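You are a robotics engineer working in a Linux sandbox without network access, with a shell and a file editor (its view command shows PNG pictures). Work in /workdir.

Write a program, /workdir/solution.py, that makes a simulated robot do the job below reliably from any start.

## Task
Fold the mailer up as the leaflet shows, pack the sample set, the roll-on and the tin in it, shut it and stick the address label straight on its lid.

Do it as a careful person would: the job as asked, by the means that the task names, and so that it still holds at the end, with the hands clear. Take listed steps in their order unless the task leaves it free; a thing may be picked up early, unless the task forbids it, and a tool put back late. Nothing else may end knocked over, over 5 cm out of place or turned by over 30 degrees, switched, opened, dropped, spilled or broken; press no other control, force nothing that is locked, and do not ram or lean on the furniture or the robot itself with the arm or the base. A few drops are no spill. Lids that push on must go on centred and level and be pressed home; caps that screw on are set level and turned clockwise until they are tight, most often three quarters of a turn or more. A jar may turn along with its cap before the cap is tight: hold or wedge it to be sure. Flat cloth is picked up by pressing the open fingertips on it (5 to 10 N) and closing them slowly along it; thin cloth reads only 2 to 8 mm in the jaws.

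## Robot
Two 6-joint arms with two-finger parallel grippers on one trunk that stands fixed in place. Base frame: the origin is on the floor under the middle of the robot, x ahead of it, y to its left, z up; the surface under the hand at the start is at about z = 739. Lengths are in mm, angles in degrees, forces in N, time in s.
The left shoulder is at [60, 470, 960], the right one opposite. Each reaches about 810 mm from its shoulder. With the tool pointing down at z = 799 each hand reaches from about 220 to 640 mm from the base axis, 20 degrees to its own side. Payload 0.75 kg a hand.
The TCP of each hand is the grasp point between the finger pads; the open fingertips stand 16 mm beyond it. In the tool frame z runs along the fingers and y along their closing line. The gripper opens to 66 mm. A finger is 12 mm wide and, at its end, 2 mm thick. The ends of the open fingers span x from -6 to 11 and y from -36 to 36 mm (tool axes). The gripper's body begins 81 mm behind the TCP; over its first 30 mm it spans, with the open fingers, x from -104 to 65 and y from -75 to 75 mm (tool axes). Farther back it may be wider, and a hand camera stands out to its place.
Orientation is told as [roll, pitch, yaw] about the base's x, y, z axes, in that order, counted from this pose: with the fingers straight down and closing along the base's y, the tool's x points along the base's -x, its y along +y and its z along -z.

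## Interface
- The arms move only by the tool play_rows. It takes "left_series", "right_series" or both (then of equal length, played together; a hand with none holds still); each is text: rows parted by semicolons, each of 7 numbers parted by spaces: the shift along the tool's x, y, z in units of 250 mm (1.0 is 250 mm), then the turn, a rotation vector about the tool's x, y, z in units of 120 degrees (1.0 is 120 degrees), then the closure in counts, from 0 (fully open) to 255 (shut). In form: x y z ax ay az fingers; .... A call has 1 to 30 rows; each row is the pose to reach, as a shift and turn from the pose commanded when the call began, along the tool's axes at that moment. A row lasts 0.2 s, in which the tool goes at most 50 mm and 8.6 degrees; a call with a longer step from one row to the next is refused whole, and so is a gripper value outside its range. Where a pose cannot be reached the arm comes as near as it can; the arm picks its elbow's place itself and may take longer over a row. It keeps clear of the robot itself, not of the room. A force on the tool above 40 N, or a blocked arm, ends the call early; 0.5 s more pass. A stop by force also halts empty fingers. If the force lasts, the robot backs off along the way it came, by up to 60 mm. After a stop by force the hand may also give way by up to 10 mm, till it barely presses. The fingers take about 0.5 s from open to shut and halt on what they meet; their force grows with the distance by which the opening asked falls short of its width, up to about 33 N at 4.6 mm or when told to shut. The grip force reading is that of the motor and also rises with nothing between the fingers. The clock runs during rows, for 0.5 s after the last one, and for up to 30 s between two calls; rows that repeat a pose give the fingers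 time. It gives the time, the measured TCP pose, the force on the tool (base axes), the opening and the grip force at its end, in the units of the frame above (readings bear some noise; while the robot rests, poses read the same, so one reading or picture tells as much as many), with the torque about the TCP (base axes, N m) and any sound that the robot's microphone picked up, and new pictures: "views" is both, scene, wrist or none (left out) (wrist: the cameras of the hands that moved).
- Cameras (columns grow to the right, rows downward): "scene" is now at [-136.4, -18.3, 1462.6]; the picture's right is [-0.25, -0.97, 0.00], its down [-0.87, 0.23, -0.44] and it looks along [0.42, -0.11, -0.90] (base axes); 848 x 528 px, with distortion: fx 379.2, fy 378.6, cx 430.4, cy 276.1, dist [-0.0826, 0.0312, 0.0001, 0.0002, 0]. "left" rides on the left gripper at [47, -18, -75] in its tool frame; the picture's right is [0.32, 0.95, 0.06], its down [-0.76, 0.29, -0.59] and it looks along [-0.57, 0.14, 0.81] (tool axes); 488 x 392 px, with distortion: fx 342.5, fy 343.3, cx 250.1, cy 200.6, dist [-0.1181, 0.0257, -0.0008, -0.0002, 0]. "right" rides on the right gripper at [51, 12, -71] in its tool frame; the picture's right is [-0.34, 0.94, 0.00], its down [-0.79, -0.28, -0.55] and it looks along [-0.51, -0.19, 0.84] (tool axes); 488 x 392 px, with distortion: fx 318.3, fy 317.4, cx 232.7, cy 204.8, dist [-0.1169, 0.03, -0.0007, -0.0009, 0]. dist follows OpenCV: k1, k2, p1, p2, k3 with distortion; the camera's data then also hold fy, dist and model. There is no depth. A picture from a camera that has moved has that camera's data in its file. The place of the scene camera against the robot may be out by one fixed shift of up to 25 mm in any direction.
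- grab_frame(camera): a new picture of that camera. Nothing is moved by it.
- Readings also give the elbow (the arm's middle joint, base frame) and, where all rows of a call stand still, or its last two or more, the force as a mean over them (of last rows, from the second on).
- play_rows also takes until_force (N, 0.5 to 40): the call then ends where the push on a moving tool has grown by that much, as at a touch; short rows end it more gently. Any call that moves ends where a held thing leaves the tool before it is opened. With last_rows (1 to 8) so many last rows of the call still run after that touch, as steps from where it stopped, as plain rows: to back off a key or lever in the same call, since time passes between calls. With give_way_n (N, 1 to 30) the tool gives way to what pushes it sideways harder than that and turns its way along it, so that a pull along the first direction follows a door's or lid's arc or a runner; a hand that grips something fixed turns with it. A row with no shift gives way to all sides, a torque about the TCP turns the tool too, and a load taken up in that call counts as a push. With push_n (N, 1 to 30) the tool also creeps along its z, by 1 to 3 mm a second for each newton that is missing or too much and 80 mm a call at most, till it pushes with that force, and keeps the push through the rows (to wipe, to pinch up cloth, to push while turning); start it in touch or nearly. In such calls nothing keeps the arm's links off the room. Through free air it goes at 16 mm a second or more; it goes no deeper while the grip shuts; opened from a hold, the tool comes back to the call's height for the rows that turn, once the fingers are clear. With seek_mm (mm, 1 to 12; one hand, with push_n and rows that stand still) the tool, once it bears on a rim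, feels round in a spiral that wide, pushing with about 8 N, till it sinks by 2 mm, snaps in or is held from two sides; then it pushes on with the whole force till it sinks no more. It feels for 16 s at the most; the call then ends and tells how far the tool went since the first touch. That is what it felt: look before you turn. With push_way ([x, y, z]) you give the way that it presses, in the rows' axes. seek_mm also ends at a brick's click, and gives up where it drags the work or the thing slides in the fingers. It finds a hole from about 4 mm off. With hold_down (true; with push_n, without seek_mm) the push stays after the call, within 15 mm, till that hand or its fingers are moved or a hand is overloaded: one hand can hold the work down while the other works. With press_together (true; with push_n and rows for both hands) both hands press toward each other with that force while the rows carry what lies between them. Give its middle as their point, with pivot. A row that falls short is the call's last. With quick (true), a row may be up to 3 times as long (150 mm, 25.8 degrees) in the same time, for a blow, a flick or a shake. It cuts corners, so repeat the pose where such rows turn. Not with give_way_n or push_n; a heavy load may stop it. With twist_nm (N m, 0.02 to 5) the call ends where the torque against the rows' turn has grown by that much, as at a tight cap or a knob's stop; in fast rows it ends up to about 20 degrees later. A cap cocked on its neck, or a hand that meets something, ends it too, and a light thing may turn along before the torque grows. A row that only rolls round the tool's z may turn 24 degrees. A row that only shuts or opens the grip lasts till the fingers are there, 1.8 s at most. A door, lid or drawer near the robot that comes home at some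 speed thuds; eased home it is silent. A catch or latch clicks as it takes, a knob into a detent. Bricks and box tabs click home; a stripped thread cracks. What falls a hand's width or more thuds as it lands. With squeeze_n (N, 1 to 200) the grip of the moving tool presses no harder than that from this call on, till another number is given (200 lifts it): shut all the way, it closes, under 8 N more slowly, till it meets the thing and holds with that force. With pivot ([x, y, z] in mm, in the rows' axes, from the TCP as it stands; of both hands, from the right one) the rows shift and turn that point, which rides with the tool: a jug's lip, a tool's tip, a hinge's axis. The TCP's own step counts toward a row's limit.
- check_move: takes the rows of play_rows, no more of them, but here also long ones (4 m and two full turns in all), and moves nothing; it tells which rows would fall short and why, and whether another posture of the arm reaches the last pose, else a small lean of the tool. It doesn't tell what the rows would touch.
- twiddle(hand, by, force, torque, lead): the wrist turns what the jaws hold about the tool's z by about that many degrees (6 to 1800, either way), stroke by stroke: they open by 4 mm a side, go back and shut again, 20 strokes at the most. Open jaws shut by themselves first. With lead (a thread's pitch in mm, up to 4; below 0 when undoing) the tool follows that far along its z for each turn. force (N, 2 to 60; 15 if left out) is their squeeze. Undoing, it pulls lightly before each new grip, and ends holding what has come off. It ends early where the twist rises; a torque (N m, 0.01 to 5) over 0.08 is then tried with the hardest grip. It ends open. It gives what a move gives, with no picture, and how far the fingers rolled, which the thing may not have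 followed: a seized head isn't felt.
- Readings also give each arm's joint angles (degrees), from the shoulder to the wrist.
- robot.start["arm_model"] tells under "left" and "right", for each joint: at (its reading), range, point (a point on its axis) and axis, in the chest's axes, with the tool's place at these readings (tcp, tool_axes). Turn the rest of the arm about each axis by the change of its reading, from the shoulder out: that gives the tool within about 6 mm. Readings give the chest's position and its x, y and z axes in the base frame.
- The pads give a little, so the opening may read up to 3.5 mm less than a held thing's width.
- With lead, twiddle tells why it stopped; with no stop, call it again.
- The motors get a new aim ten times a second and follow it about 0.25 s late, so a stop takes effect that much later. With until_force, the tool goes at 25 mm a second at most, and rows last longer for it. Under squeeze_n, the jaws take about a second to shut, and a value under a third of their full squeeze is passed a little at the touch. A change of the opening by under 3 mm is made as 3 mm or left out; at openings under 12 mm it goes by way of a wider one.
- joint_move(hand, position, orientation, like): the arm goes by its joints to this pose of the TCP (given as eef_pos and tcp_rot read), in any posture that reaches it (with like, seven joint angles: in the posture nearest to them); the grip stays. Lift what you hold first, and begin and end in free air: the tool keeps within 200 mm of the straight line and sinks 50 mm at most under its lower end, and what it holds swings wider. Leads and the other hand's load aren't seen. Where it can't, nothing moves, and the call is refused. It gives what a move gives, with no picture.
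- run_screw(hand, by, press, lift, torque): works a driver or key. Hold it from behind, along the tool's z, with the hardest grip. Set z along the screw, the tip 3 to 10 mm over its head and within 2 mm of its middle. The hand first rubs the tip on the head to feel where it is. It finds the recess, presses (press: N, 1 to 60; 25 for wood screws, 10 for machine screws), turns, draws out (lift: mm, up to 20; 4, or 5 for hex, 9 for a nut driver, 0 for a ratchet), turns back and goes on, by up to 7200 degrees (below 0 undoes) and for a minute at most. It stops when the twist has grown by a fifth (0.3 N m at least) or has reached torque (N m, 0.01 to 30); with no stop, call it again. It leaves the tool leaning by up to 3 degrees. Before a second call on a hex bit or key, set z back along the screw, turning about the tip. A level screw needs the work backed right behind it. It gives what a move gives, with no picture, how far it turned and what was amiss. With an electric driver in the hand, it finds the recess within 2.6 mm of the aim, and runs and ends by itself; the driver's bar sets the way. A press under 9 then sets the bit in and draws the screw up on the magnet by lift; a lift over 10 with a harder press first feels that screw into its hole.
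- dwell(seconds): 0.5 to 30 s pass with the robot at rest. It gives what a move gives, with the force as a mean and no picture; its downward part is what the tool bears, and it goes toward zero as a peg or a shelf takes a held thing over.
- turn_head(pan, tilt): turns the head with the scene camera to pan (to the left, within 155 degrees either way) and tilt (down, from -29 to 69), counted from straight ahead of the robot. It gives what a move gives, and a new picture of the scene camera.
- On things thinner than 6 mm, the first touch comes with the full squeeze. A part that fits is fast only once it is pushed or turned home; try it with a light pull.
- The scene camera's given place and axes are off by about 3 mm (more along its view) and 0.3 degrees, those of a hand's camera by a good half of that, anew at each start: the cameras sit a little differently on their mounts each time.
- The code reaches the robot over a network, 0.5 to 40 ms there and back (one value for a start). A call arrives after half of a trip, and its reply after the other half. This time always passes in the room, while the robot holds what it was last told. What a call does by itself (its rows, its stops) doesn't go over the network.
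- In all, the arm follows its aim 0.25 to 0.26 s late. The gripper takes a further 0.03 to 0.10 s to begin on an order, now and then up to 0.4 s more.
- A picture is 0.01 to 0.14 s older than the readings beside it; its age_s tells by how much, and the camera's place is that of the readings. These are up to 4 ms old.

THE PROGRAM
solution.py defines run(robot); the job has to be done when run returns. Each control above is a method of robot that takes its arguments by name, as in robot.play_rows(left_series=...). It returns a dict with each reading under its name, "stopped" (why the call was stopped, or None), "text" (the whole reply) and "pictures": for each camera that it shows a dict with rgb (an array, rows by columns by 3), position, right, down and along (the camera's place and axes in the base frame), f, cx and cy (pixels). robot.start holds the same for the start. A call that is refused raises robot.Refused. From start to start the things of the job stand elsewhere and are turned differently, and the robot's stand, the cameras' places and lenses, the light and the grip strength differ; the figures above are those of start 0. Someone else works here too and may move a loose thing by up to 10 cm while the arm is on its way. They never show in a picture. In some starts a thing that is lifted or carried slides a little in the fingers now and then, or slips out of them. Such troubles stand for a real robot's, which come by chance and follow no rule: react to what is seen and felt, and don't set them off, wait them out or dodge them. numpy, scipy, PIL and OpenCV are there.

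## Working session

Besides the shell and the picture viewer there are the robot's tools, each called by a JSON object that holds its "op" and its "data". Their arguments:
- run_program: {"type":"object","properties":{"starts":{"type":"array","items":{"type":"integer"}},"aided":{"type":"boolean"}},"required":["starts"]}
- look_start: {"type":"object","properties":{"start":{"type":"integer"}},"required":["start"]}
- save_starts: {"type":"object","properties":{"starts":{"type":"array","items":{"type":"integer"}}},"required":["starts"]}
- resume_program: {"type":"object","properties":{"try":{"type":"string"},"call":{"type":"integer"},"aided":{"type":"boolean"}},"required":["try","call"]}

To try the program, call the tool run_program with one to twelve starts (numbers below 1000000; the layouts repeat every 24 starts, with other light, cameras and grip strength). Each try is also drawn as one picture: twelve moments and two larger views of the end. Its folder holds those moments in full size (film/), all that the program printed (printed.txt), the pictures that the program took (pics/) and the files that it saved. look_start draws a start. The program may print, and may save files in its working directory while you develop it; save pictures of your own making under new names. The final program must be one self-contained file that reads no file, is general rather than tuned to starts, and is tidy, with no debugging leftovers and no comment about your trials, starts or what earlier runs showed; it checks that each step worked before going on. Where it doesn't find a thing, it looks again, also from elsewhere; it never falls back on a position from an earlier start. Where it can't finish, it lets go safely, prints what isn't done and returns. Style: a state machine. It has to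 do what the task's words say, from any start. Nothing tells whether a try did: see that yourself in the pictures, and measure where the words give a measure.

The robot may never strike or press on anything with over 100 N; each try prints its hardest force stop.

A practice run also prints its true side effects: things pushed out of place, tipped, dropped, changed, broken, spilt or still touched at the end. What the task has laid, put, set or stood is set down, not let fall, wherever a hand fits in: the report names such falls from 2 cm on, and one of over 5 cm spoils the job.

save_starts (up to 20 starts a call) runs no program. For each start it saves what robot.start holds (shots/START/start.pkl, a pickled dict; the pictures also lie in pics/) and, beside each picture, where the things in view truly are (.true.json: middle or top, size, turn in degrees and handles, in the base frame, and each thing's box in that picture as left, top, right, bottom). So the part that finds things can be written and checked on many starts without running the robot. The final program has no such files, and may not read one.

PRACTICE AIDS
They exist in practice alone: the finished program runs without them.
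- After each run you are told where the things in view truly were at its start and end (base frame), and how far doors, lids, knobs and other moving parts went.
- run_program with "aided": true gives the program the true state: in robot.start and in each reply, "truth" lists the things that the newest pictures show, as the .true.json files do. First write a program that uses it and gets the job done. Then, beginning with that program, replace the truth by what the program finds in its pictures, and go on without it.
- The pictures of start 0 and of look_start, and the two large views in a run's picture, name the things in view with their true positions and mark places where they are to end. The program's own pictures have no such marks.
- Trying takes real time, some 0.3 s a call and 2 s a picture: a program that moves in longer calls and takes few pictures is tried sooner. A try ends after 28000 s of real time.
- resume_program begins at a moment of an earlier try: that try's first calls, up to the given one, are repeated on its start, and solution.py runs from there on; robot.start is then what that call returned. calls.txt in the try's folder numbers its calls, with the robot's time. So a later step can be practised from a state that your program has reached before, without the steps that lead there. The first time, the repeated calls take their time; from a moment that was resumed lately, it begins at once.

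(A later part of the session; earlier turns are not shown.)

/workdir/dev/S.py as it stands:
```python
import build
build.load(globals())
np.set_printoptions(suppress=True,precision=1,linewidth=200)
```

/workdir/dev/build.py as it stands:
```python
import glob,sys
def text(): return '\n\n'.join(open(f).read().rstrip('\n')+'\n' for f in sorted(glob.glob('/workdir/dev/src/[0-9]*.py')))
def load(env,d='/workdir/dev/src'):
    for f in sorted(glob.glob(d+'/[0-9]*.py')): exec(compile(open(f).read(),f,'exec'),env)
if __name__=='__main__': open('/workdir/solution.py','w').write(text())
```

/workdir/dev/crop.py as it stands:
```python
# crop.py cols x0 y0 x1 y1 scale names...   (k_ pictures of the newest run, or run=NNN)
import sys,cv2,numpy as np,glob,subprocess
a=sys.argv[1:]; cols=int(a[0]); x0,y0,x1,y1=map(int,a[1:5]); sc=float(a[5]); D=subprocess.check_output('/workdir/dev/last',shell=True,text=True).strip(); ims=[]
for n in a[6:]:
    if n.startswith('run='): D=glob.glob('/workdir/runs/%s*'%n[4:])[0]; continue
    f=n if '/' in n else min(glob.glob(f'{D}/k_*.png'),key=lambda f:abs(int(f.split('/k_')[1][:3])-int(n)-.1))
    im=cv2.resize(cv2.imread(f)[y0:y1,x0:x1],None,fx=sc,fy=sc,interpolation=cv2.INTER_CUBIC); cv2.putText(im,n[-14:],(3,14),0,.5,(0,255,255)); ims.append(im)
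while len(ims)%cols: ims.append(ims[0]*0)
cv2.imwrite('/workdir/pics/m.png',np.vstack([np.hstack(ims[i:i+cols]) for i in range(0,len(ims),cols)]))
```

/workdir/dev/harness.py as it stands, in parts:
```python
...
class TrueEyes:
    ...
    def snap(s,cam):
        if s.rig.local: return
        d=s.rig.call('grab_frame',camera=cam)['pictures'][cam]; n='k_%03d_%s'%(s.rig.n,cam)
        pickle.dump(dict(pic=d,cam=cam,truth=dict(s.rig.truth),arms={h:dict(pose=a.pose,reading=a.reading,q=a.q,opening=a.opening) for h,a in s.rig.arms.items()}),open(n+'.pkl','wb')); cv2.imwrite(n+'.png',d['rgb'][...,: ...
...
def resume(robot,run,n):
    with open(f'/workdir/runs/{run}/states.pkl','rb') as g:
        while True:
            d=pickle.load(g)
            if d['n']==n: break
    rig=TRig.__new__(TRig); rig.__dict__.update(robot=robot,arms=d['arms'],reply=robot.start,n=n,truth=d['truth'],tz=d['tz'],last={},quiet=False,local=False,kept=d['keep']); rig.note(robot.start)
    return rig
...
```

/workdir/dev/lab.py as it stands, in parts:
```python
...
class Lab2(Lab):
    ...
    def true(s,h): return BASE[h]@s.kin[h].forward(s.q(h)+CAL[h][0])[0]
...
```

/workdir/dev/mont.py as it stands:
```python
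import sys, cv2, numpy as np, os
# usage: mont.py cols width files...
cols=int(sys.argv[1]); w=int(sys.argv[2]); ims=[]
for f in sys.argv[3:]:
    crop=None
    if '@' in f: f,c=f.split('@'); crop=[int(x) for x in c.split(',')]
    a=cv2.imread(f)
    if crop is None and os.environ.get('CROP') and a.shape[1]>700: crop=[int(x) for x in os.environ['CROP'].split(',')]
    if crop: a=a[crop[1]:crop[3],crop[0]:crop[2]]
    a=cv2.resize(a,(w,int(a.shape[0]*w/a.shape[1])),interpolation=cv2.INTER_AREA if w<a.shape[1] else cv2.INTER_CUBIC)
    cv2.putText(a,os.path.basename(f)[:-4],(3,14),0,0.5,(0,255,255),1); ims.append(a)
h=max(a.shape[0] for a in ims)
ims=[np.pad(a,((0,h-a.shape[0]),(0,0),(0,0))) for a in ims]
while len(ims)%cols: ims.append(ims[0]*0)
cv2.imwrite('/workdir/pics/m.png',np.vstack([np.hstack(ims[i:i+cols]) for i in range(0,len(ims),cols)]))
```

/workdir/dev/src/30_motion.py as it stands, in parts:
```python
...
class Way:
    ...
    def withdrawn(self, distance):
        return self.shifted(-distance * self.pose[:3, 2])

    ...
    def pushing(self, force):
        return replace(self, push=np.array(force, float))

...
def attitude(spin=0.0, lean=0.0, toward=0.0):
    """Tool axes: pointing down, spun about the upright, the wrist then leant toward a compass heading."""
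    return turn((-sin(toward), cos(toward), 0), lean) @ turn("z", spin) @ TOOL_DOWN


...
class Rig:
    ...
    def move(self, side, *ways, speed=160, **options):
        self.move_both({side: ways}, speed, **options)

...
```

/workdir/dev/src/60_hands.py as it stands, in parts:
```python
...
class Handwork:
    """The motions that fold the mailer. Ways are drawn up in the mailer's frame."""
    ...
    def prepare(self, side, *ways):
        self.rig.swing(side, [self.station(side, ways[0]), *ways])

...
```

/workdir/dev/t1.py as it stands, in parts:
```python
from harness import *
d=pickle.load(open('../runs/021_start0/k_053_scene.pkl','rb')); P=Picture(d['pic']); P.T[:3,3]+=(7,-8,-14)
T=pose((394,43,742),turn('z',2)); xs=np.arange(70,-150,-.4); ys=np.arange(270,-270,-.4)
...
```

{"op": "resume_program", "data": {"try": "047_start0", "call": 365, "aided": true}}

```text
start 0: the program ran to its end; ended at 599 s after 18 calls; force stops 0; side effects: wj label is still touched; picture: runs/049_start0/film.png
truly, at the start (base frame, mm): mailer middle [309.0, -64.0, 741.0], turned -104.0 degrees; sample set middle [464.0, 198.0, 747.0], turned 57.0 degrees; mailer inside top [313.0, -65.0, 742.0], turned -104.0 degrees; roll-on middle [317.0, 266.0, 748.0], turned -45.0 degrees; tin middle [563.0, 298.0, 747.0], turned 45.0 degrees; address label middle [395.0, -345.0, 815.0], turned -109.0 degrees; mailer left inner wall middle [359.0, 141.0, 741.0], turned to 0.0 degrees (shut 90.0, open 0.0); mailer left wall top middle [350.0, 104.0, 741.0], turned to 0.0 degrees (shut 90.0, open 0.0); mailer back wall middle [401.0, -86.0, 741.0], turned to -0.0 degrees (shut 90.0, open 0.0); mailer right back ear middle [370.0, -204.0, 741.0], turned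 to 0.0 degrees (shut 90.0, open 0.0); mailer right outer wall middle [277.0, -194.0, 741.0], turned to -0.0 degrees (shut 90.0, open 0.0); mailer left outer wall middle [341.0, 66.0, 741.0], turned to -0.0 degrees (shut 90.0, open 0.0); mailer right wall top middle [268.0, -232.0, 741.0], turned to 0.0 degrees (shut 90.0, open 0.0); mailer front wall middle [217.0, -41.0, 741.0], turned to 0.0 degrees (shut 90.0, open 0.0); mailer lid middle [491.0, -108.0, 741.0], turned to -0.0 degrees (shut 90.0, open 0.0); mailer left back ear middle [428.0, 32.0, 741.0], turned to 0.0 degrees (shut 90.0, open 0.0)
truly, at the end (base frame, mm): sample set middle [511.0, 237.0, 747.0], turned 24.0 degrees; roll-on middle [315.0, 326.0, 748.0], turned 15.0 degrees; tin middle [563.0, 298.0, 747.0], turned 45.0 degrees; address label middle [366.0, -336.0, 872.0], turned -109.0 degrees; label feeder middle [436.0, -359.0, 777.0], turned -109.0 degrees; mailer left wall top middle [362.0, 88.0, 812.0], turned to 83.8 degrees (shut 90.0, open 0.0); mailer right wall top middle [368.0, -102.0, 812.0], turned to 93.8 degrees (shut 90.0, open 0.0); mailer right outer wall middle [368.0, -105.0, 777.0], turned to 89.6 degrees (shut 90.0, open 0.0); mailer left outer wall middle [362.0, 92.0, 777.0], turned to 89.6 degrees (shut 90.0, open 0.0); mailer left lid wing middle [364.0, 81.0, 783.0], turned to 89.2 degrees (shut 90.0, open 0.0); mailer right inner wall middle [367.0, -98.0, 776.0], turned to 85.6 degrees (shut 90.0, open 0.0); mailer left inner wall middle [362.0, 85.0, 778.0], turned to 95.6 degrees (shut 90.0, open 0.0); mailer lid middle [365.0, -7.0, 809.0], turned to 91.2 degrees (shut 90.0, open 0.0); face cloth middle [332.0, -625.0, 765.0], its own corners [[304.0, -567.0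, 744.0], [364.0, -664.0, 747.0], [397.0, -727.0, 744.0], [369.0, -579.0, 776.0]], 23% lying open; mailer back wall middle [423.0, -5.0, 776.0], turned to 91.1 degrees (shut 90.0, open 0.0); mailer front wall middle [305.0, -8.0, 776.0], turned to 89.3 degrees (shut 90.0, open 0.0)
truly, parts that move: mailer left inner wall turns from 90 (shut) to 0 (open) degrees: 0 at the start, 0 to 95.6 on the way, 95.6 at the end; mailer left wall top turns from 90 (shut) to 0 (open) degrees: 0 at the start, 0 to 83.8 on the way, 83.8 at the end; mailer back wall turns from 90 (shut) to 0 (open) degrees: -0 at the start, -0 to 91.1 on the way, 91.1 at the end; mailer right back ear turns from 90 (shut) to 0 (open) degrees: 0 at the start, 0 to 0 on the way, 0 at the end; mailer right outer wall turns from 90 (shut) to 0 (open) degrees: -0 at the start, -0 to 89.6 on the way, 89.6 at the end; mailer left outer wall turns from 90 (shut) to 0 (open) degrees: -0 at the start, -0 to 89.6 on the way, 89.6 at the end; mailer right wall top turns from 90 (shut) to 0 (open) degrees: 0 at the start, 0 to 93.8 on the way, 93.8 at the end; mailer front wall turns from 90 (shut) to 0 (open) degrees: 0 at the start, 0 to 89.3 on the way, 89.3 at the end
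```

```bash
cd /workdir/dev; D=$(./last); cat $D/out.txt; python3 mont.py 5 380 $D/k_*right.png $D/k_*left.png
```

```text
the left arm has no posture for [ 410. -178.  115.]

367 592s <module>:12 (364 -7 0 y1.0 t0) fw:89 bw:91 lid:91 tf:88 low:90 lwt:84 liw:96 lfe:90 lbe:90 llw:89 row:90 rwt:94 riw:86 rfe:90 rbe:90 rlw:89 q 65,10,147,-84,63,-112
368 593s <module>:12  [R lag 0,0,-2 F -2,-2,3 o24] LABEL [395.0, -345.0, 815.0] -19.0 0 [56.0, 80.0, 0.0] [814.0, 815.0]
371 595s <module>:13  [R lag 1,-1,5 F -6,-2,11 o0] LABEL [396.0, -345.0, 821.0] -19.0 0 [56.0, 80.0, 0.0] [815.0, 827.0]
374 596s <module>:14  [R lag 0,-2,0 F 2,1,-4 o0] LABEL [385.0, -343.0, 820.0] -19.0 18 [56.0, 80.0, 0.0] [812.0, 828.0]
377 598s <module>:15  [R lag 0,-2,-1 F 2,2,-4 o0] LABEL [375.0, -340.0, 828.0] -19.0 18 [56.0, 80.0, 0.0] [814.0, 841.0]
380 599s <module>:16  [R lag -1,-1,0 F 2,0,-5 o0] LABEL [366.0, -336.0, 872.0] -19.0 30 [56.0, 80.0, 0.0] [852.0, 892.0]
```

View /workdir/pics/m.png

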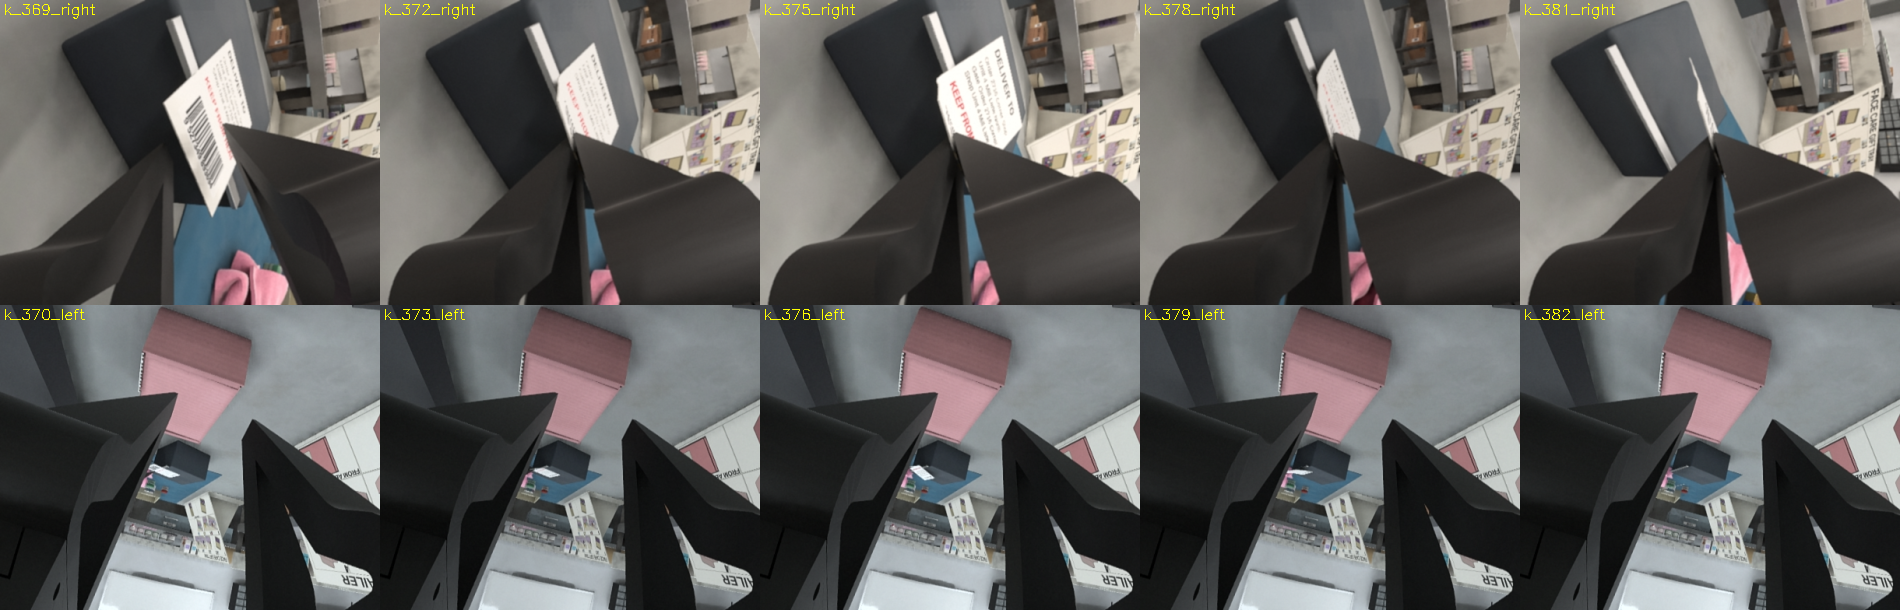

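```bash
cd /workdir/dev; cat > exp.py <<'E'
rig=resume(robot,'049_start0',382); H=Handwork(rig,TrueEyes(rig)); O=H.eyes.observe
a=rig.arms['right']; l=rig.arms['left']
def S():
    H.eyes.snap('right'); H.eyes.snap('left'); t=rig.truth['address label']; print(' LABEL',t['centre'],t['yaw']+90,t['tilt'],t['size'],t['foot_top_z'],end='')
def g(u,z,lean,o): return H.tip((u,-15,z),attitude(-90,lean,180),o)
def p(u,z,o=0): return H.tip((u,-15,z),attitude(-90,30,90),o)
P=[g(-20,150,62,0),g(-20,115,62,0)]
qs(a,P+[g(-28,78,62,0),g(-60,85,62,10)],seed=(-80,60,-110))
H.prepare('left',p(25,150),p(25,72)); rig.move('left',p(25,72).withdrawn(90))
rig.move('right',*P); S()
rig.move('right',g(-21,104,62,0),g(-23,98,62,0),speed=30); S()
rig.move('right',g(-26,88,62,0),g(-28,79,62,0),speed=30); S()
rig.move('left',p(25,84),p(25,76),p(25,73),p(25,73).pushing((0,0,-5)),speed=80); S()
rig.move('right',g(-28,80,62,6),g(-28,82,62,14),g(-28,82,62,14)); S()
rig.move('right',g(-38,82,62,14),speed=20); S()
rig.move('right',g(-55,84,62,14),speed=20); S()
rig.move('left',p(25,72).withdrawn(60)); S()
E
```

```text
(no output)
```

{"op": "resume_program", "data": {"try": "049_start0", "call": 382, "aided": true}}

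```text
start 0: the program ran to its end; ended at 614 s after 23 calls; force stops 0; side effects: wj label is still touched; picture: runs/050_start0/film.png
truly, at the start (base frame, mm): mailer middle [309.0, -64.0, 741.0], turned -104.0 degrees; sample set middle [464.0, 198.0, 747.0], turned 57.0 degrees; mailer inside top [313.0, -65.0, 742.0], turned -104.0 degrees; roll-on middle [317.0, 266.0, 748.0], turned -45.0 degrees; tin middle [563.0, 298.0, 747.0], turned 45.0 degrees; address label middle [395.0, -345.0, 815.0], turned -109.0 degrees; mailer left inner wall middle [359.0, 141.0, 741.0], turned to 0.0 degrees (shut 90.0, open 0.0); mailer left wall top middle [350.0, 104.0, 741.0], turned to 0.0 degrees (shut 90.0, open 0.0); mailer back wall middle [401.0, -86.0, 741.0], turned to -0.0 degrees (shut 90.0, open 0.0); mailer right back ear middle [370.0, -204.0, 741.0], turned to 0.0 degrees (shut 90.0, open 0.0); mailer right outer wall middle [277.0, -194.0, 741.0], turned to -0.0 degrees (shut 90.0, open 0.0); mailer left outer wall middle [341.0, 66.0, 741.0], turned to -0.0 degrees (shut 90.0, open 0.0); mailer right wall top middle [268.0, -232.0, 741.0], turned to 0.0 degrees (shut 90.0, open 0.0); mailer front wall middle [217.0, -41.0, 741.0], turned to 0.0 degrees (shut 90.0, open 0.0); mailer lid middle [491.0, -108.0, 741.0], turned to -0.0 degrees (shut 90.0, open 0.0); mailer left back ear middle [428.0, 32.0, 741.0], turned to 0.0 degrees (shut 90.0, open 0.0)
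truly, at the end (base frame, mm): sample set middle [511.0, 237.0, 747.0], turned 24.0 degrees; roll-on middle [315.0, 326.0, 748.0], turned 15.0 degrees; tin middle [563.0, 298.0, 747.0], turned 45.0 degrees; address label middle [362.0, -22.0, 812.0], turned -88.0 degrees; mailer lid middle [364.0, -5.0, 809.0], turned to 91.2 degrees (shut 90.0, open 0.0); mailer front wall middle [304.0, -7.0, 776.0], turned to 89.3 degrees (shut 90.0, open 0.0); mailer tuck flap middle [307.0, -7.0, 775.0], turned to 88.4 degrees (shut 90.0, open 0.0); mailer back wall middle [422.0, -3.0, 776.0], turned to 91.1 degrees (shut 90.0, open 0.0); mailer right wall top middle [366.0, -100.0, 812.0], turned to 93.8 degrees (shut 90.0, open 0.0); mailer right inner wall middle [366.0, -96.0, 776.0], turned to 85.6 degrees (shut 90.0, open 0.0); mailer left wall top middle [360.0, 90.0, 812.0], turned to 83.8 degrees (shut 90.0, open 0.0); mailer right outer wall middle [366.0, -104.0, 776.0], turned to 89.6 degrees (shut 90.0, open 0.0); mailer left inner wall middle [361.0, 86.0, 778.0], turned to 95.6 degrees (shut 90.0, open 0.0); mailer left outer wall middle [360.0, 93.0, 776.0], turned to 89.6 degrees (shut 90.0, open 0.0); mailer leaflet middle [727.0, 19.0, 872.0], turned -90.0 degrees; label feeder middle [436.0, -359.0, 777.0], turned -109.0 degrees
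truly, parts that move: mailer left inner wall turns from 90 (shut) to 0 (open) degrees: 0 at the start, 0 to 95.6 on the way, 95.6 at the end; mailer left wall top turns from 90 (shut) to 0 (open) degrees: 0 at the start, 0 to 83.8 on the way, 83.8 at the end; mailer back wall turns from 90 (shut) to 0 (open) degrees: -0 at the start, -0 to 91.1 on the way, 91.1 at the end; mailer right back ear turns from 90 (shut) to 0 (open) degrees: 0 at the start, 0 to 0 on the way, 0 at the end; mailer right outer wall turns from 90 (shut) to 0 (open) degrees: -0 at the start, -0 to 89.6 on the way, 89.6 at the end; mailer left outer wall turns from 90 (shut) to 0 (open) degrees: -0 at the start, -0 to 89.6 on the way, 89.6 at the end; mailer right wall top turns from 90 (shut) to 0 (open) degrees: 0 at the start, 0 to 93.8 on the way, 93.8 at the end; mailer front wall turns from 90 (shut) to 0 (open) degrees: 0 at the start, 0 to 89.3 on the way, 89.3 at the end
```

```bash
cd /workdir/dev; D=$(./last); cat $D/out.txt; python3 mont.py 4 400 $D/k_*right.png $D/k_*left.png
```

```text
right 79,34,95,-73,62,-146  79,38,95,-75,61,-141  80,43,95,-77,61,-136  84,41,97,-74,63,-135

384 601s prepare:52 (364 -7 0 y1.0 t0) fw:89 bw:91 lid:91 tf:88 low:90 lwt:84 liw:96 lfe:90 lbe:90 llw:89 row:90 rwt:94 riw:86 rfe:90 rbe:90 rlw:89 q 22,-4,118,-148,-59,96
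385 603s <module>:10  [L lag -3,-1,0 F -3,3,0 o0]
386 606s <module>:11  [R lag -2,-2,-2 F 0,-2,3 o0] LABEL [365.0, -24.0, 838.0] 2.0 34 [56.0, 80.0, 0.0] [815.0, 860.0]
389 608s <module>:12  [R lag 0,-1,-2 F -1,-3,2 o0] LABEL [367.0, -23.0, 827.0] 2.0 20 [56.0, 80.0, 0.0] [813.0, 842.0]
392 609s <module>:13  [R lag 0,0,0 F 0,-3,2 o0] LABEL [364.0, -22.0, 819.0] 2.0 3 [56.0, 80.0, 0.0] [811.0, 826.0]
395 611s <module>:14  [L lag 0,0,5 F -2,4,12 o0] LABEL [364.0, -22.0, 818.0] 2.0 1 [56.0, 80.0, 0.0] [811.0, 825.0]
398 612s <module>:15  [R lag 1,1,2 F 1,5,-5 o15] LABEL [363.0, -22.0, 817.0] 2.0 2 [56.0, 80.0, 0.0] [810.0, 823.0]
401 613s <module>:16  [R lag 0,-1,-1 F 1,5,-4 o15] LABEL [362.0, -22.0, 812.0] 2.0 2 [56.0, 80.0, 0.0] [809.0, 814.0]
404 614s <module>:17  {'right hand out of reach, approached as far as the arm can': "row 2 (row 2: the arm would meet the robot's body; short by 5.0 mm and 0.0 degrees)"} [R lag 0,0,0 F 1,5,-2 o15]Traceback (most recent call last):
  File "solution.py", line 8, in run
    try: exec(compile('from harness import *\n'+src,'exp','exec'),env)
         ~~~~^^^^^^^^^^^^^^^^^^^^^^^^^^^^^^^^^^^^^^^^^^^^^^^^^^^^^^^^^
  File "exp", line 17, in <module>
  File "/workdir/dev/src/30_motion.py", line 175, in move
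    self.move_both({side: ways}, speed, **options)
    ~~~~~~~~~~~~~~^^^^^^^^^^^^^^^^^^^^^^^^^^^^^^^^
  File "/workdir/dev/harness.py", line 50, in move_both
    try: super().move_both(paths,*a,**k)
         ~~~~~~~~~~~~~~~~~^^^^^^^^^^^^^^
  File "/workdir/dev/src/30_motion.py", line 182, in move_both
    done = self.play({side: ways[:30] for side, ways in rows.items()}, options)
  File "/workdir/dev/src/30_motion.py", line 207, in play
    raise Trouble(f"the move was stopped: {stopped}")
S.Trouble: the move was stopped: right hand out of reach, approached as far as the arm can
```

View /workdir/pics/m.png

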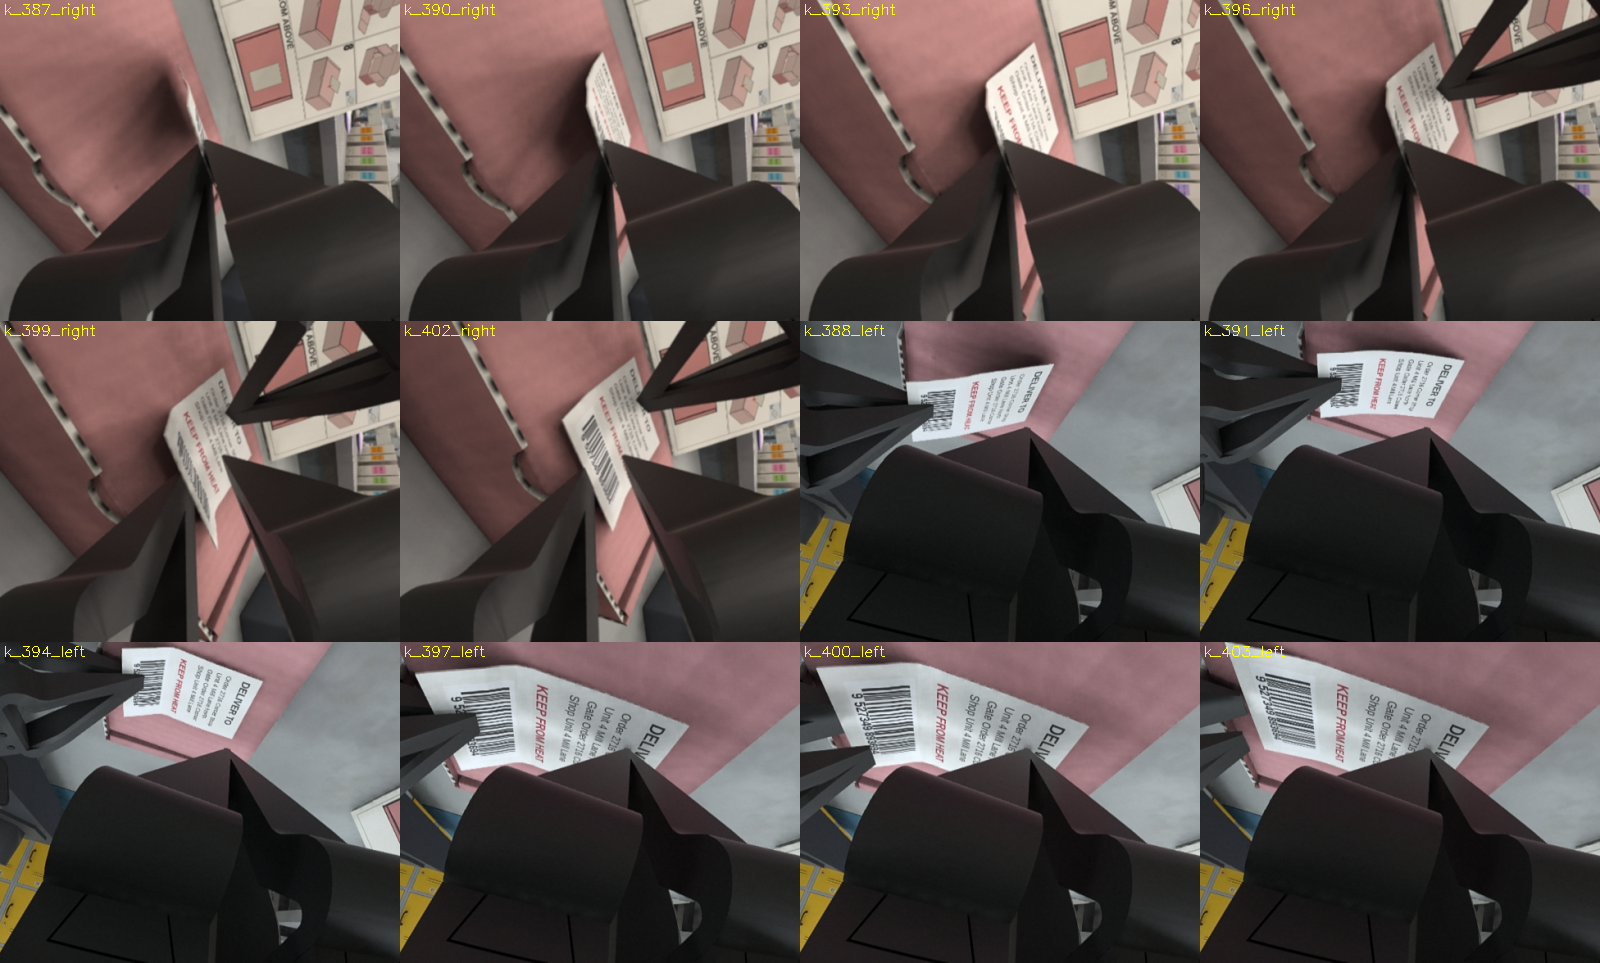

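```bash
cd /workdir/dev
python3 top.py
```

```text
0 739.5 [('mail', [309.0, -64.0], -104.0), ('samp', [464.0, 198.0], 57.0), ('roll', [317.0, 266.0], -45.0), ('tin', [563.0, 298.0], 45.0), ('addr', [395.0, -345.0], -109.0)]
1 734.5 [('mail', [313.0, -30.0], -92.0), ('samp', [516.0, 222.0], 88.0), ('roll', [388.0, 293.0], -89.0), ('tin', [230.0, 226.0], -37.0), ('addr', [429.0, -353.0], -64.0)]
2 731.5 [('mail', [315.0, -145.0], -105.0), ('samp', [534.0, 1.0], -124.0), ('roll', [581.0, 124.0], -154.0), ('tin', [327.0, 152.0], 53.0), ('addr', [487.0, -443.0], -127.0)]
3 737.5 [('mail', [299.0, -94.0], -110.0), ('samp', [258.0, 148.0], -150.0), ('roll', [559.0, 128.0], 41.0), ('tin', [407.0, 166.0], 37.0), ('addr', [394.0, -421.0], -113.0)]
4 731.5 [('mail', [293.0, -57.0], -77.0), ('samp', [572.0, 235.0], 12.0), ('roll', [450.0, 205.0], -68.0), ('tin', [287.0, 223.0], -86.0), ('addr', [467.0, -390.0], -63.0)]
5 745.5 [('mail', [307.0, 11.0], -60.0), ('samp', [546.0, 281.0], 144.0), ('roll', [366.0, 305.0], 157.0), ('tin', [291.0, 273.0], -108.0), ('addr', [414.0, -347.0], -95.0)]
6 737.5 [('mail', [319.0, -123.0], -93.0), ('samp', [458.0, 139.0], 5.0), ('roll', [575.0, 141.0], -42.0), ('tin', [327.0, 273.0], 152.0), ('addr', [470.0, -358.0], -128.0)]
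7 733.5 [('mail', [302.0, -187.0], -69.0), ('samp', [472.0, 148.0], 94.0), ('roll', [600.0, 120.0], 126.0), ('tin', [365.0, 51.0], -89.0), ('addr', [470.0, -496.0], -65.0)]
8 746.5 [('mail', [284.0, -26.0], -94.0), ('samp', [412.0, 245.0], 113.0), ('roll', [555.0, 265.0], -30.0), ('tin', [284.0, 275.0], 27.0), ('addr', [416.0, -389.0], -81.0)]
9 730.5 [('mail', [262.0, -52.0], -126.0), ('samp', [572.0, 109.0], 55.0), ('roll', [447.0, 184.0], -39.0), ('tin', [259.0, 183.0], 109.0), ('addr', [542.0, -378.0], -79.0)]
10 731.5 [('mail', [261.0, -97.0], -75.0), ('samp', [447.0, 176.0], -167.0), ('roll', [577.0, 78.0], 128.0), ('tin', [378.0, 246.0], -71.0), ('addr', [574.0, -323.0], -93.0)]
11 739.5 [('mail', [297.0, -207.0], -68.0), ('samp', [500.0, 32.0], -92.0), ('roll', [367.0, 103.0], -45.0), ('tin', [517.0, 150.0], 43.0), ('addr', [570.0, -426.0], -94.0)]
```

View /workdir/pics/m.png

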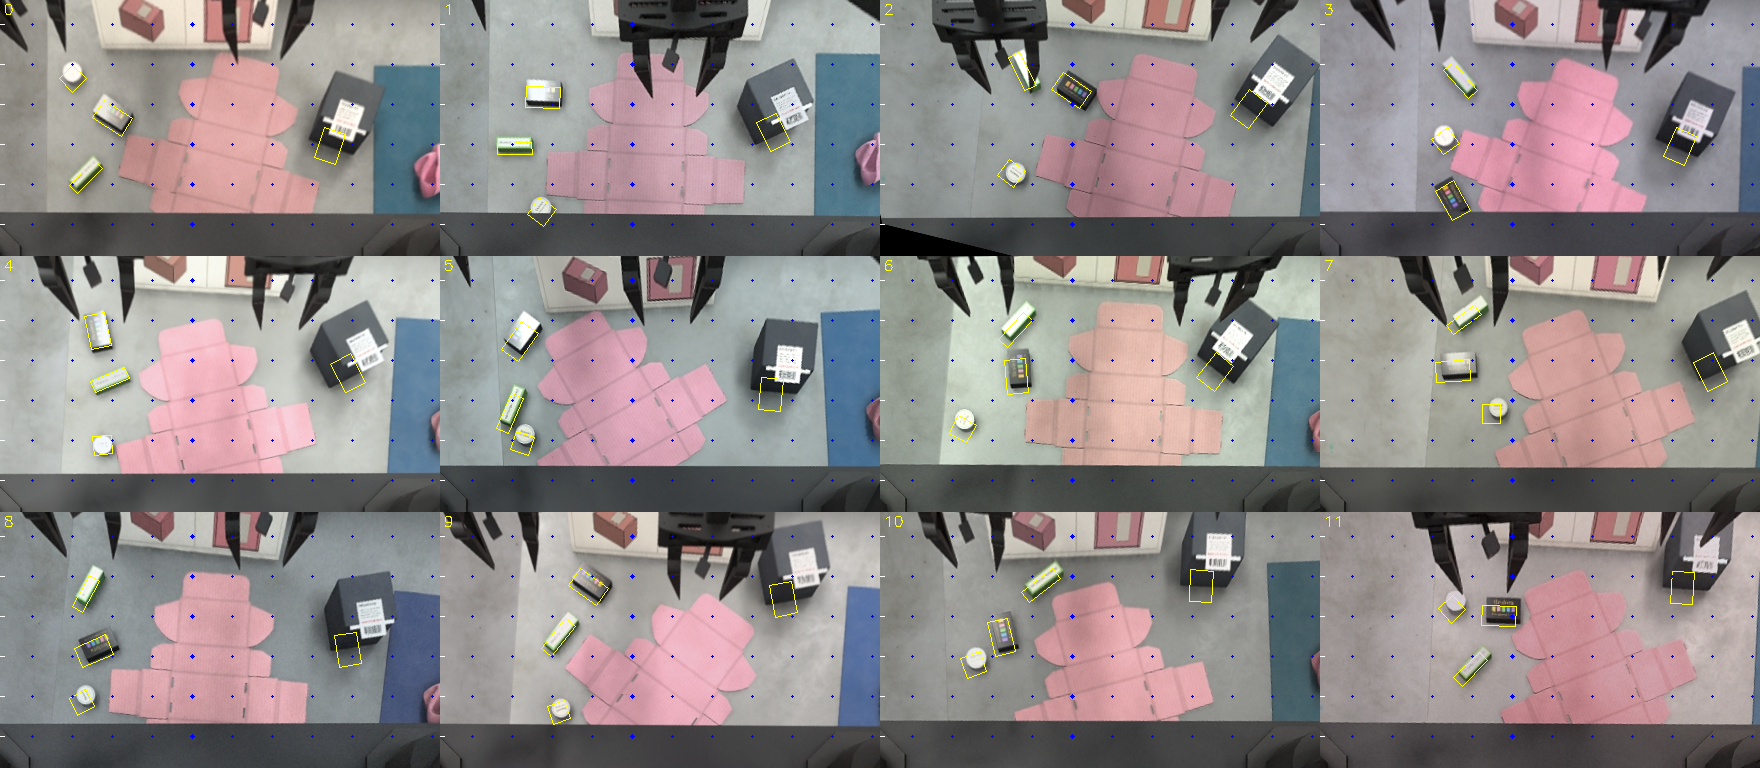

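```bash
cd /workdir/dev; for d in ../runs/*; do n=$(ls $d/k_*scene.pkl 2>/dev/null | sed 's/.*k_//; s/_scene.pkl//' | tr '\n' ' '); [ -n "$n" ] && echo "$(basename $d | cut -c1-3): $n"; done; python3 crop.py 5 310 50 520 290 1.9 run=020 30 53 run=033 100 131 run=035 158 run=037 190 212 run=038 238 run=046 305 run=047 345
```

```text
003: 001 008 015 
004: 001 002 003 006 007 008 009 010 011 012 013 014 
005: 003 005 006 007 008 009 
006: 008 009 010 011 012 013 014 015 016 017 018 
007: 036 037 038 039 040 041 042 043 044 045 046 
008: 001 009 
009: 013 014 015 016 017 018 019 020 021 022 023 
010: 001 002 003 004 005 006 007 008 009 010 011 012 013 
011: 001 002 003 004 
013: 002 010 030 032 034 036 038 040 042 044 048 050 052 057 
014: 002 010 026 035 037 039 041 043 045 047 049 053 055 057 062 
015: 002 010 019 
016: 017 
017: 017 019 027 032 040 045 053 058 066 071 074 
018: 002 023 044 065 
019: 002 010 016 019 025 028 
020: 010 016 019 023 028 032 036 045 053 057 
021: 053 057 
023: 053 057 062 066 
024: 058 
025: 058 063 065 069 071 075 
026: 076 080 084 088 090 092 094 096 098 100 102 104 106 108 110 114 120 126 132 
027: 126 132 
028: 132 135 139 141 143 145 147 149 151 154 156 158 160 162 163 166 168 170 172 174 176 178 180 182 184 186 188 190 192 193 
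029: 135 139 142 145 148 151 154 156 159 162 165 168 171 174 177 180 183 186 189 190 193 196 199 
030: 189 
031: 189 203 
032: 098 103 110 115 118 122 128 
033: 128 131 136 
034: 136 141 144 149 170 
035: 131 137 144 148 158 
036: 158 195 
037: 195 212 220 235 
038: 212 216 221 224 231 238 
039: 238 247 253 264 
040: 253 267 270 
041: 253 275 278 
042: 275 287 
043: 275 279 
044: 275 282 299 304 306 308 310 
045: 304 308 315 320 327 332 337 340 343 346 349 352 355 358 361 365 367 
046: 281 285 305 311 
047: 305 307 312 317 322 328 333 338 341 344 347 350 353 356 359 362 366 368 
048: 366 
049: 366 
050: 383 Traceback (most recent call last):
  File "/workdir/dev/crop.py", line 9, in <module>
    cv2.imwrite('/workdir/pics/m.png',np.vstack([np.hstack(ims[i:i+cols]) for i in range(0,len(ims),cols)]))
                                      ~~~~~~~~~^^^^^^^^^^^^^^^^^^^^^^^^^^^^^^^^^^^^^^^^^^^^^^^^^^^^^^^^^^^^
    return _nx.concatenate(arrs, 0, dtype=dtype, casting=casting)
           ~~~~~~~~~~~~~~~^^^^^^^^^^^^^^^^^^^^^^^^^^^^^^^^^^^^^^^
ValueError: all the input array dimensions except for the concatenation axis must match exactly, but along dimension 1, the array at index 0 has size 1995 and the array at index 1 has size 1934
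```

View /workdir/pics/m.png

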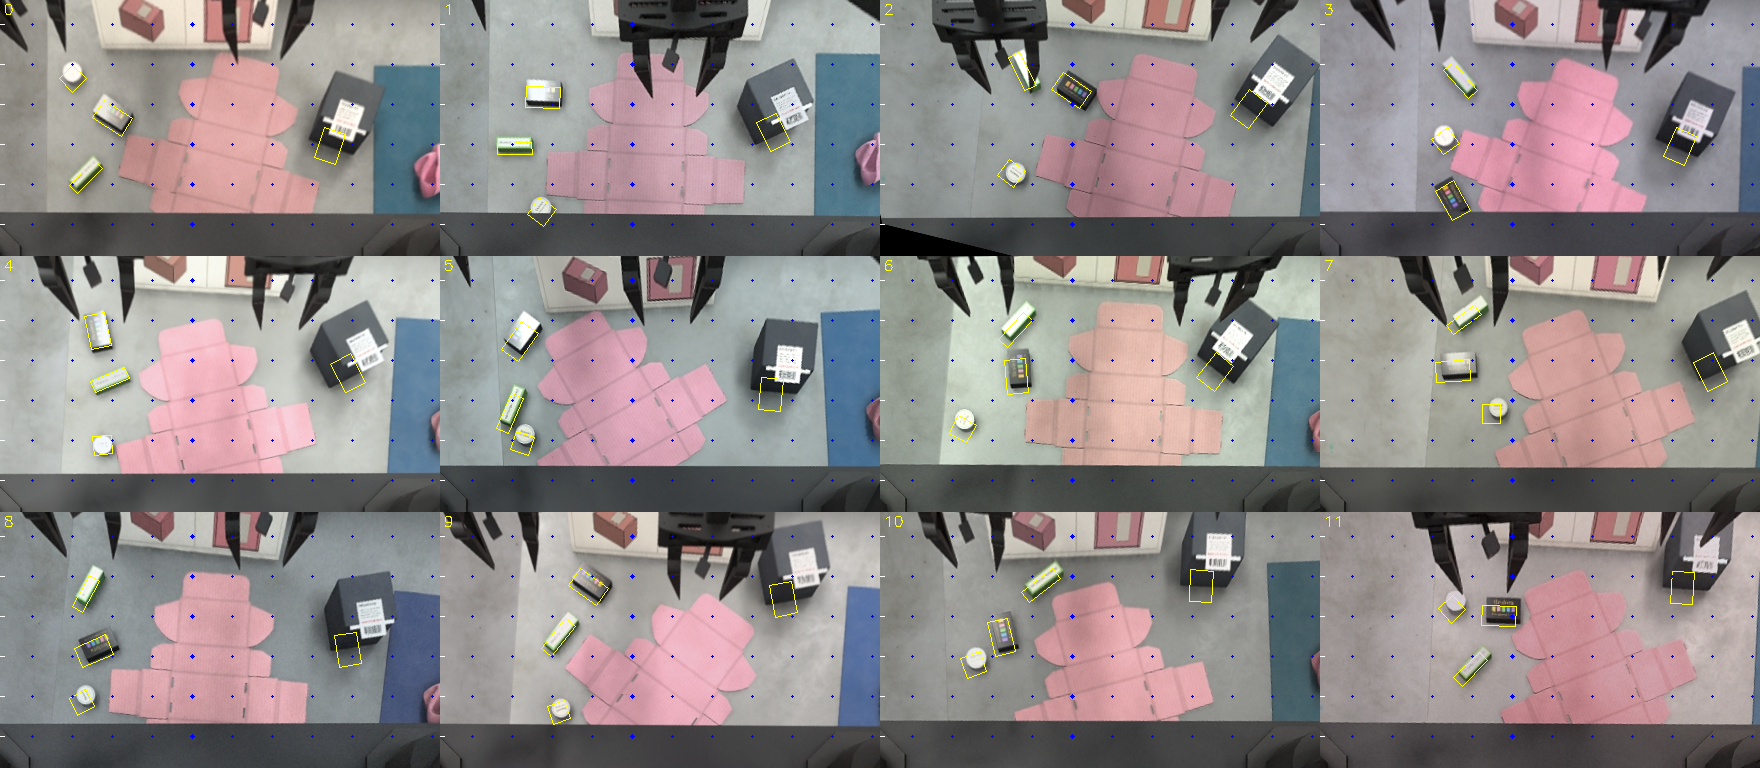

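```bash
cd /workdir/dev; sed -i "s|k_\*.png'),key|k_*scene.png'),key|" crop.py; python3 crop.py 5 300 70 540 300 1.6 run=020 28 53 run=032 98 run=033 131 run=035 158 run=037 212 run=038 238 run=046 305 run=047 338 366 && echo ok
```

```text
ok
```

View /workdir/pics/m.png

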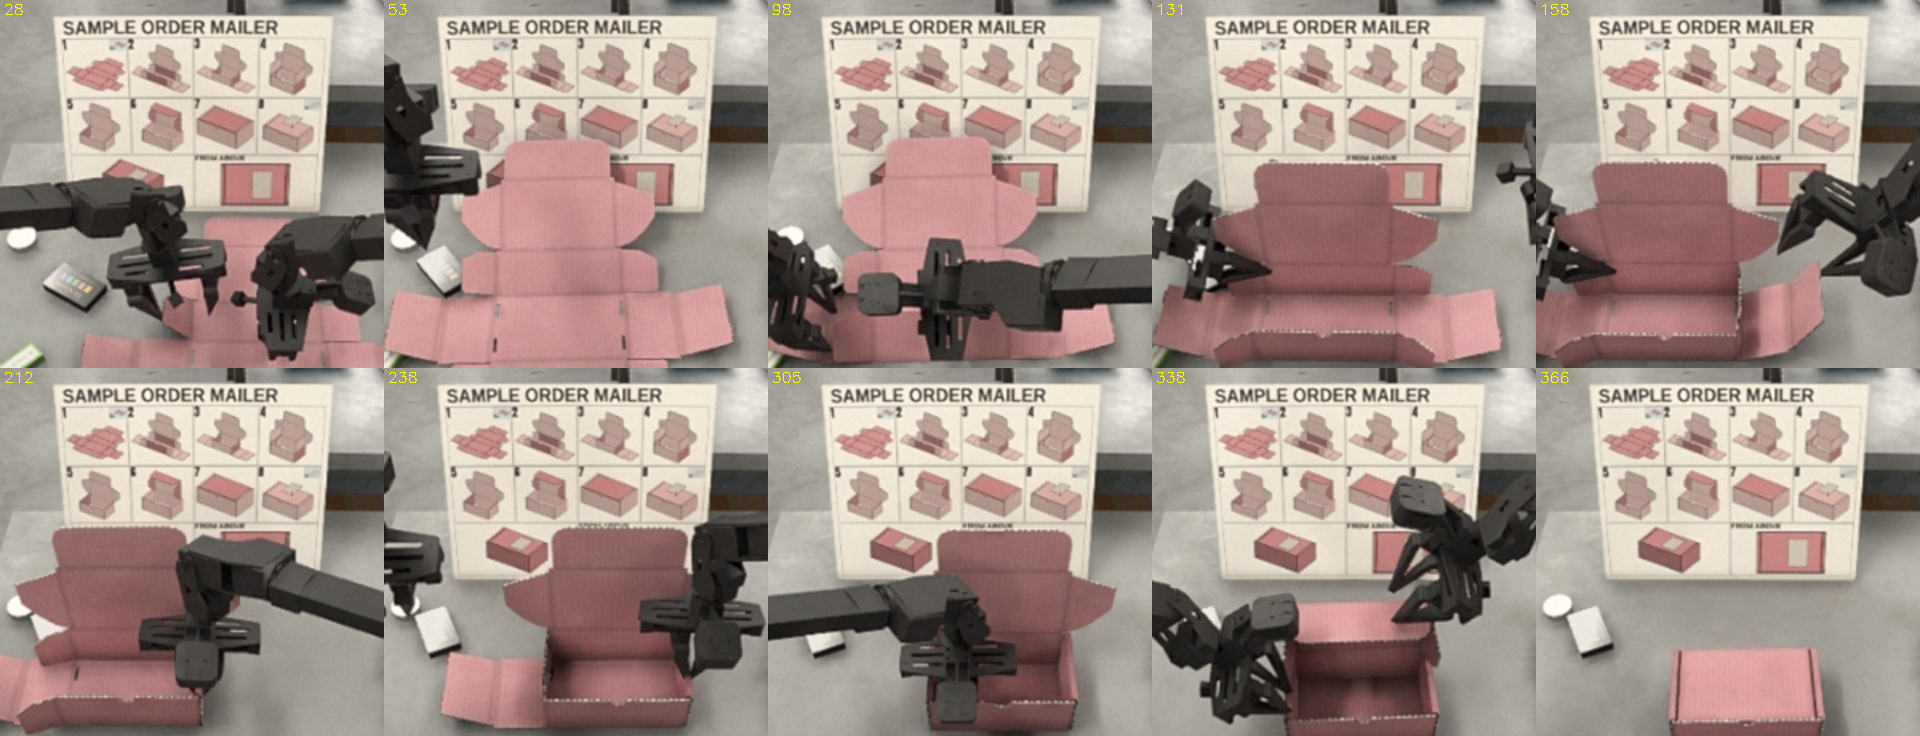

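{"op": "save_starts", "data": {"starts": [24,25,26,27,28,29,30,31,32,33,34,35]}}

```text
shots/24: start.pkl, pics/000_scene.true.json, pics/000_right.true.json, pics/000_left.true.json
shots/25: start.pkl, pics/000_scene.true.json, pics/000_right.true.json, pics/000_left.true.json
shots/26: start.pkl, pics/000_scene.true.json, pics/000_right.true.json, pics/000_left.true.json
shots/27: start.pkl, pics/000_scene.true.json, pics/000_right.true.json, pics/000_left.true.json
shots/28: start.pkl, pics/000_scene.true.json, pics/000_right.true.json, pics/000_left.true.json
shots/29: start.pkl, pics/000_scene.true.json, pics/000_right.true.json, pics/000_left.true.json
shots/30: start.pkl, pics/000_scene.true.json, pics/000_right.true.json, pics/000_left.true.json
shots/31: start.pkl, pics/000_scene.true.json, pics/000_right.true.json, pics/000_left.true.json
shots/32: start.pkl, pics/000_scene.true.json, pics/000_right.true.json, pics/000_left.true.json
shots/33: start.pkl, pics/000_scene.true.json, pics/000_right.true.json, pics/000_left.true.json
shots/34: start.pkl, pics/000_scene.true.json, pics/000_right.true.json, pics/000_left.true.json
shots/35: start.pkl, pics/000_scene.true.json, pics/000_right.true.json, pics/000_left.true.json
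```

```bash
cd /workdir/dev; cat > t9.py <<'E'
from S import *
import pickle,json
rows=[]
for k in list(range(12))+list(range(24,36)):
    st=pickle.load(open(f'/workdir/shots/{k}/start.pkl','rb')); tr={t['name']:t for t in json.load(open(f'/workdir/shots/{k}/pics/000_scene.true.json'))['things']}
    if k%24<4: print(k,[(n[:4],tr[n]['centre'],tr[n]['yaw'],tr[n]['size']) for n in ('mailer','sample set','roll-on','tin','address label') if n in tr])
    im=np.pad(st['pictures']['scene']['rgb'],((40,40),(40,40),(0,0))); col=[]
    for n in ('sample set','roll-on','tin'):
        if n in tr: b=tr[n]['box']; x,y=(b[0]+b[2])//2+40,(b[1]+b[3])//2+40; col.append(cv2.resize(im[y-26:y+26,x-30:x+30,::-1],None,fx=2.6,fy=2.6,interpolation=cv2.INTER_CUBIC))
        else: col.append(np.zeros((135,156,3),np.uint8))
    rows.append(np.vstack(col))
cv2.imwrite('/workdir/pics/m.png',np.vstack([np.hstack(rows[:12]),np.hstack(rows[12:])]))
for n in ('sample set','roll-on','tin'):
    S=[t['size'] for k in list(range(12))+list(range(24,36)) for t in json.load(open(f'/workdir/shots/{k}/pics/000_scene.true.json'))['things'] if t['name']==n]; print(n,np.min(S,0),np.max(S,0))
print([(pickle.load(open(f'/workdir/shots/{k}/start.pkl','rb'))['left_eef_pos'],pickle.load(open(f'/workdir/shots/{k}/start.pkl','rb'))['right_eef_pos']) for k in (1,2,3,9,11)])
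E
python3 t9.py
```

```text
0 [('mail', [309.0, -64.0, 741.0], -104.0, [196.0, 118.0, 3.0]), ('samp', [464.0, 198.0, 747.0], 57.0, [85.0, 52.0, 16.0]), ('roll', [317.0, 266.0, 748.0], -45.0, [87.0, 29.0, 17.0]), ('tin', [563.0, 298.0, 747.0], 45.0, [48.0, 48.0, 15.0]), ('addr', [395.0, -345.0, 815.0], -109.0, [56.0, 80.0, 0.0])]
1 [('mail', [313.0, -30.0, 736.0], -92.0, [196.0, 118.0, 3.0]), ('samp', [516.0, 222.0, 742.0], 88.0, [85.0, 52.0, 16.0]), ('roll', [388.0, 293.0, 743.0], -89.0, [86.0, 29.0, 17.0]), ('tin', [230.0, 226.0, 742.0], -37.0, [52.0, 52.0, 16.0]), ('addr', [429.0, -353.0, 809.0], -64.0, [56.0, 80.0, 0.0])]
2 [('mail', [315.0, -145.0, 733.0], -105.0, [196.0, 118.0, 3.0]), ('samp', [534.0, 1.0, 740.0], -124.0, [85.0, 52.0, 16.0]), ('roll', [581.0, 124.0, 740.0], -154.0, [92.0, 31.0, 17.0]), ('tin', [327.0, 152.0, 739.0], 53.0, [50.0, 50.0, 15.0]), ('addr', [487.0, -443.0, 807.0], -127.0, [56.0, 80.0, 0.0])]
3 [('mail', [299.0, -94.0, 739.0], -110.0, [196.0, 118.0, 3.0]), ('samp', [258.0, 148.0, 745.0], -150.0, [85.0, 52.0, 16.0]), ('roll', [559.0, 128.0, 745.0], 41.0, [93.0, 31.0, 16.0]), ('tin', [407.0, 166.0, 745.0], 37.0, [49.0, 49.0, 16.0]), ('addr', [394.0, -421.0, 812.0], -113.0, [56.0, 80.0, 0.0])]
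24 [('mail', [309.0, -64.0, 741.0], -104.0, [196.0, 118.0, 3.0]), ('samp', [464.0, 198.0, 747.0], 57.0, [85.0, 52.0, 16.0]), ('roll', [317.0, 266.0, 748.0], -45.0, [87.0, 29.0, 17.0]), ('tin', [563.0, 298.0, 747.0], 45.0, [48.0, 48.0, 15.0]), ('addr', [395.0, -345.0, 815.0], -109.0, [56.0, 80.0, 0.0])]
25 [('mail', [313.0, -30.0, 736.0], -92.0, [196.0, 118.0, 3.0]), ('samp', [516.0, 222.0, 742.0], 88.0, [85.0, 52.0, 16.0]), ('roll', [388.0, 293.0, 743.0], -89.0, [86.0, 29.0, 17.0]), ('tin', [230.0, 226.0, 742.0], -37.0, [52.0, 52.0, 16.0]), ('addr', [429.0, -353.0, 809.0], -64.0, [56.0, 80.0, 0.0])]
26 [('mail', [315.0, -145.0, 733.0], -105.0, [196.0, 118.0, 3.0]), ('samp', [534.0, 1.0, 740.0], -124.0, [85.0, 52.0, 16.0]), ('roll', [581.0, 124.0, 740.0], -154.0, [92.0, 31.0, 17.0]), ('tin', [327.0, 152.0, 739.0], 53.0, [50.0, 50.0, 15.0]), ('addr', [487.0, -443.0, 807.0], -127.0, [56.0, 80.0, 0.0])]
27 [('mail', [299.0, -94.0, 739.0], -110.0, [196.0, 118.0, 3.0]), ('samp', [258.0, 148.0, 745.0], -150.0, [85.0, 52.0, 16.0]), ('roll', [559.0, 128.0, 745.0], 41.0, [93.0, 31.0, 16.0]), ('tin', [407.0, 166.0, 745.0], 37.0, [49.0, 49.0, 16.0]), ('addr', [394.0, -421.0, 812.0], -113.0, [56.0, 80.0, 0.0])]
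sample set [85. 52. 16.] [85. 52. 16.]
roll-on [86. 29. 15.] [97. 32. 17.]
tin [46. 46. 15.] [52. 52. 17.]
[([347.1, 232.6, 1065.5], [279.8, -70.3, 1035.2]), ([336.8, 105.1, 984.2], [416.1, -265.3, 992.5]), ([331.0, 123.1, 1038.3], [359.5, -211.0, 983.7]), ([370.0, 192.8, 990.6], [332.4, -119.2, 985.1]), ([284.2, 53.8, 1046.7], [398.2, -261.1, 1007.4])]
```

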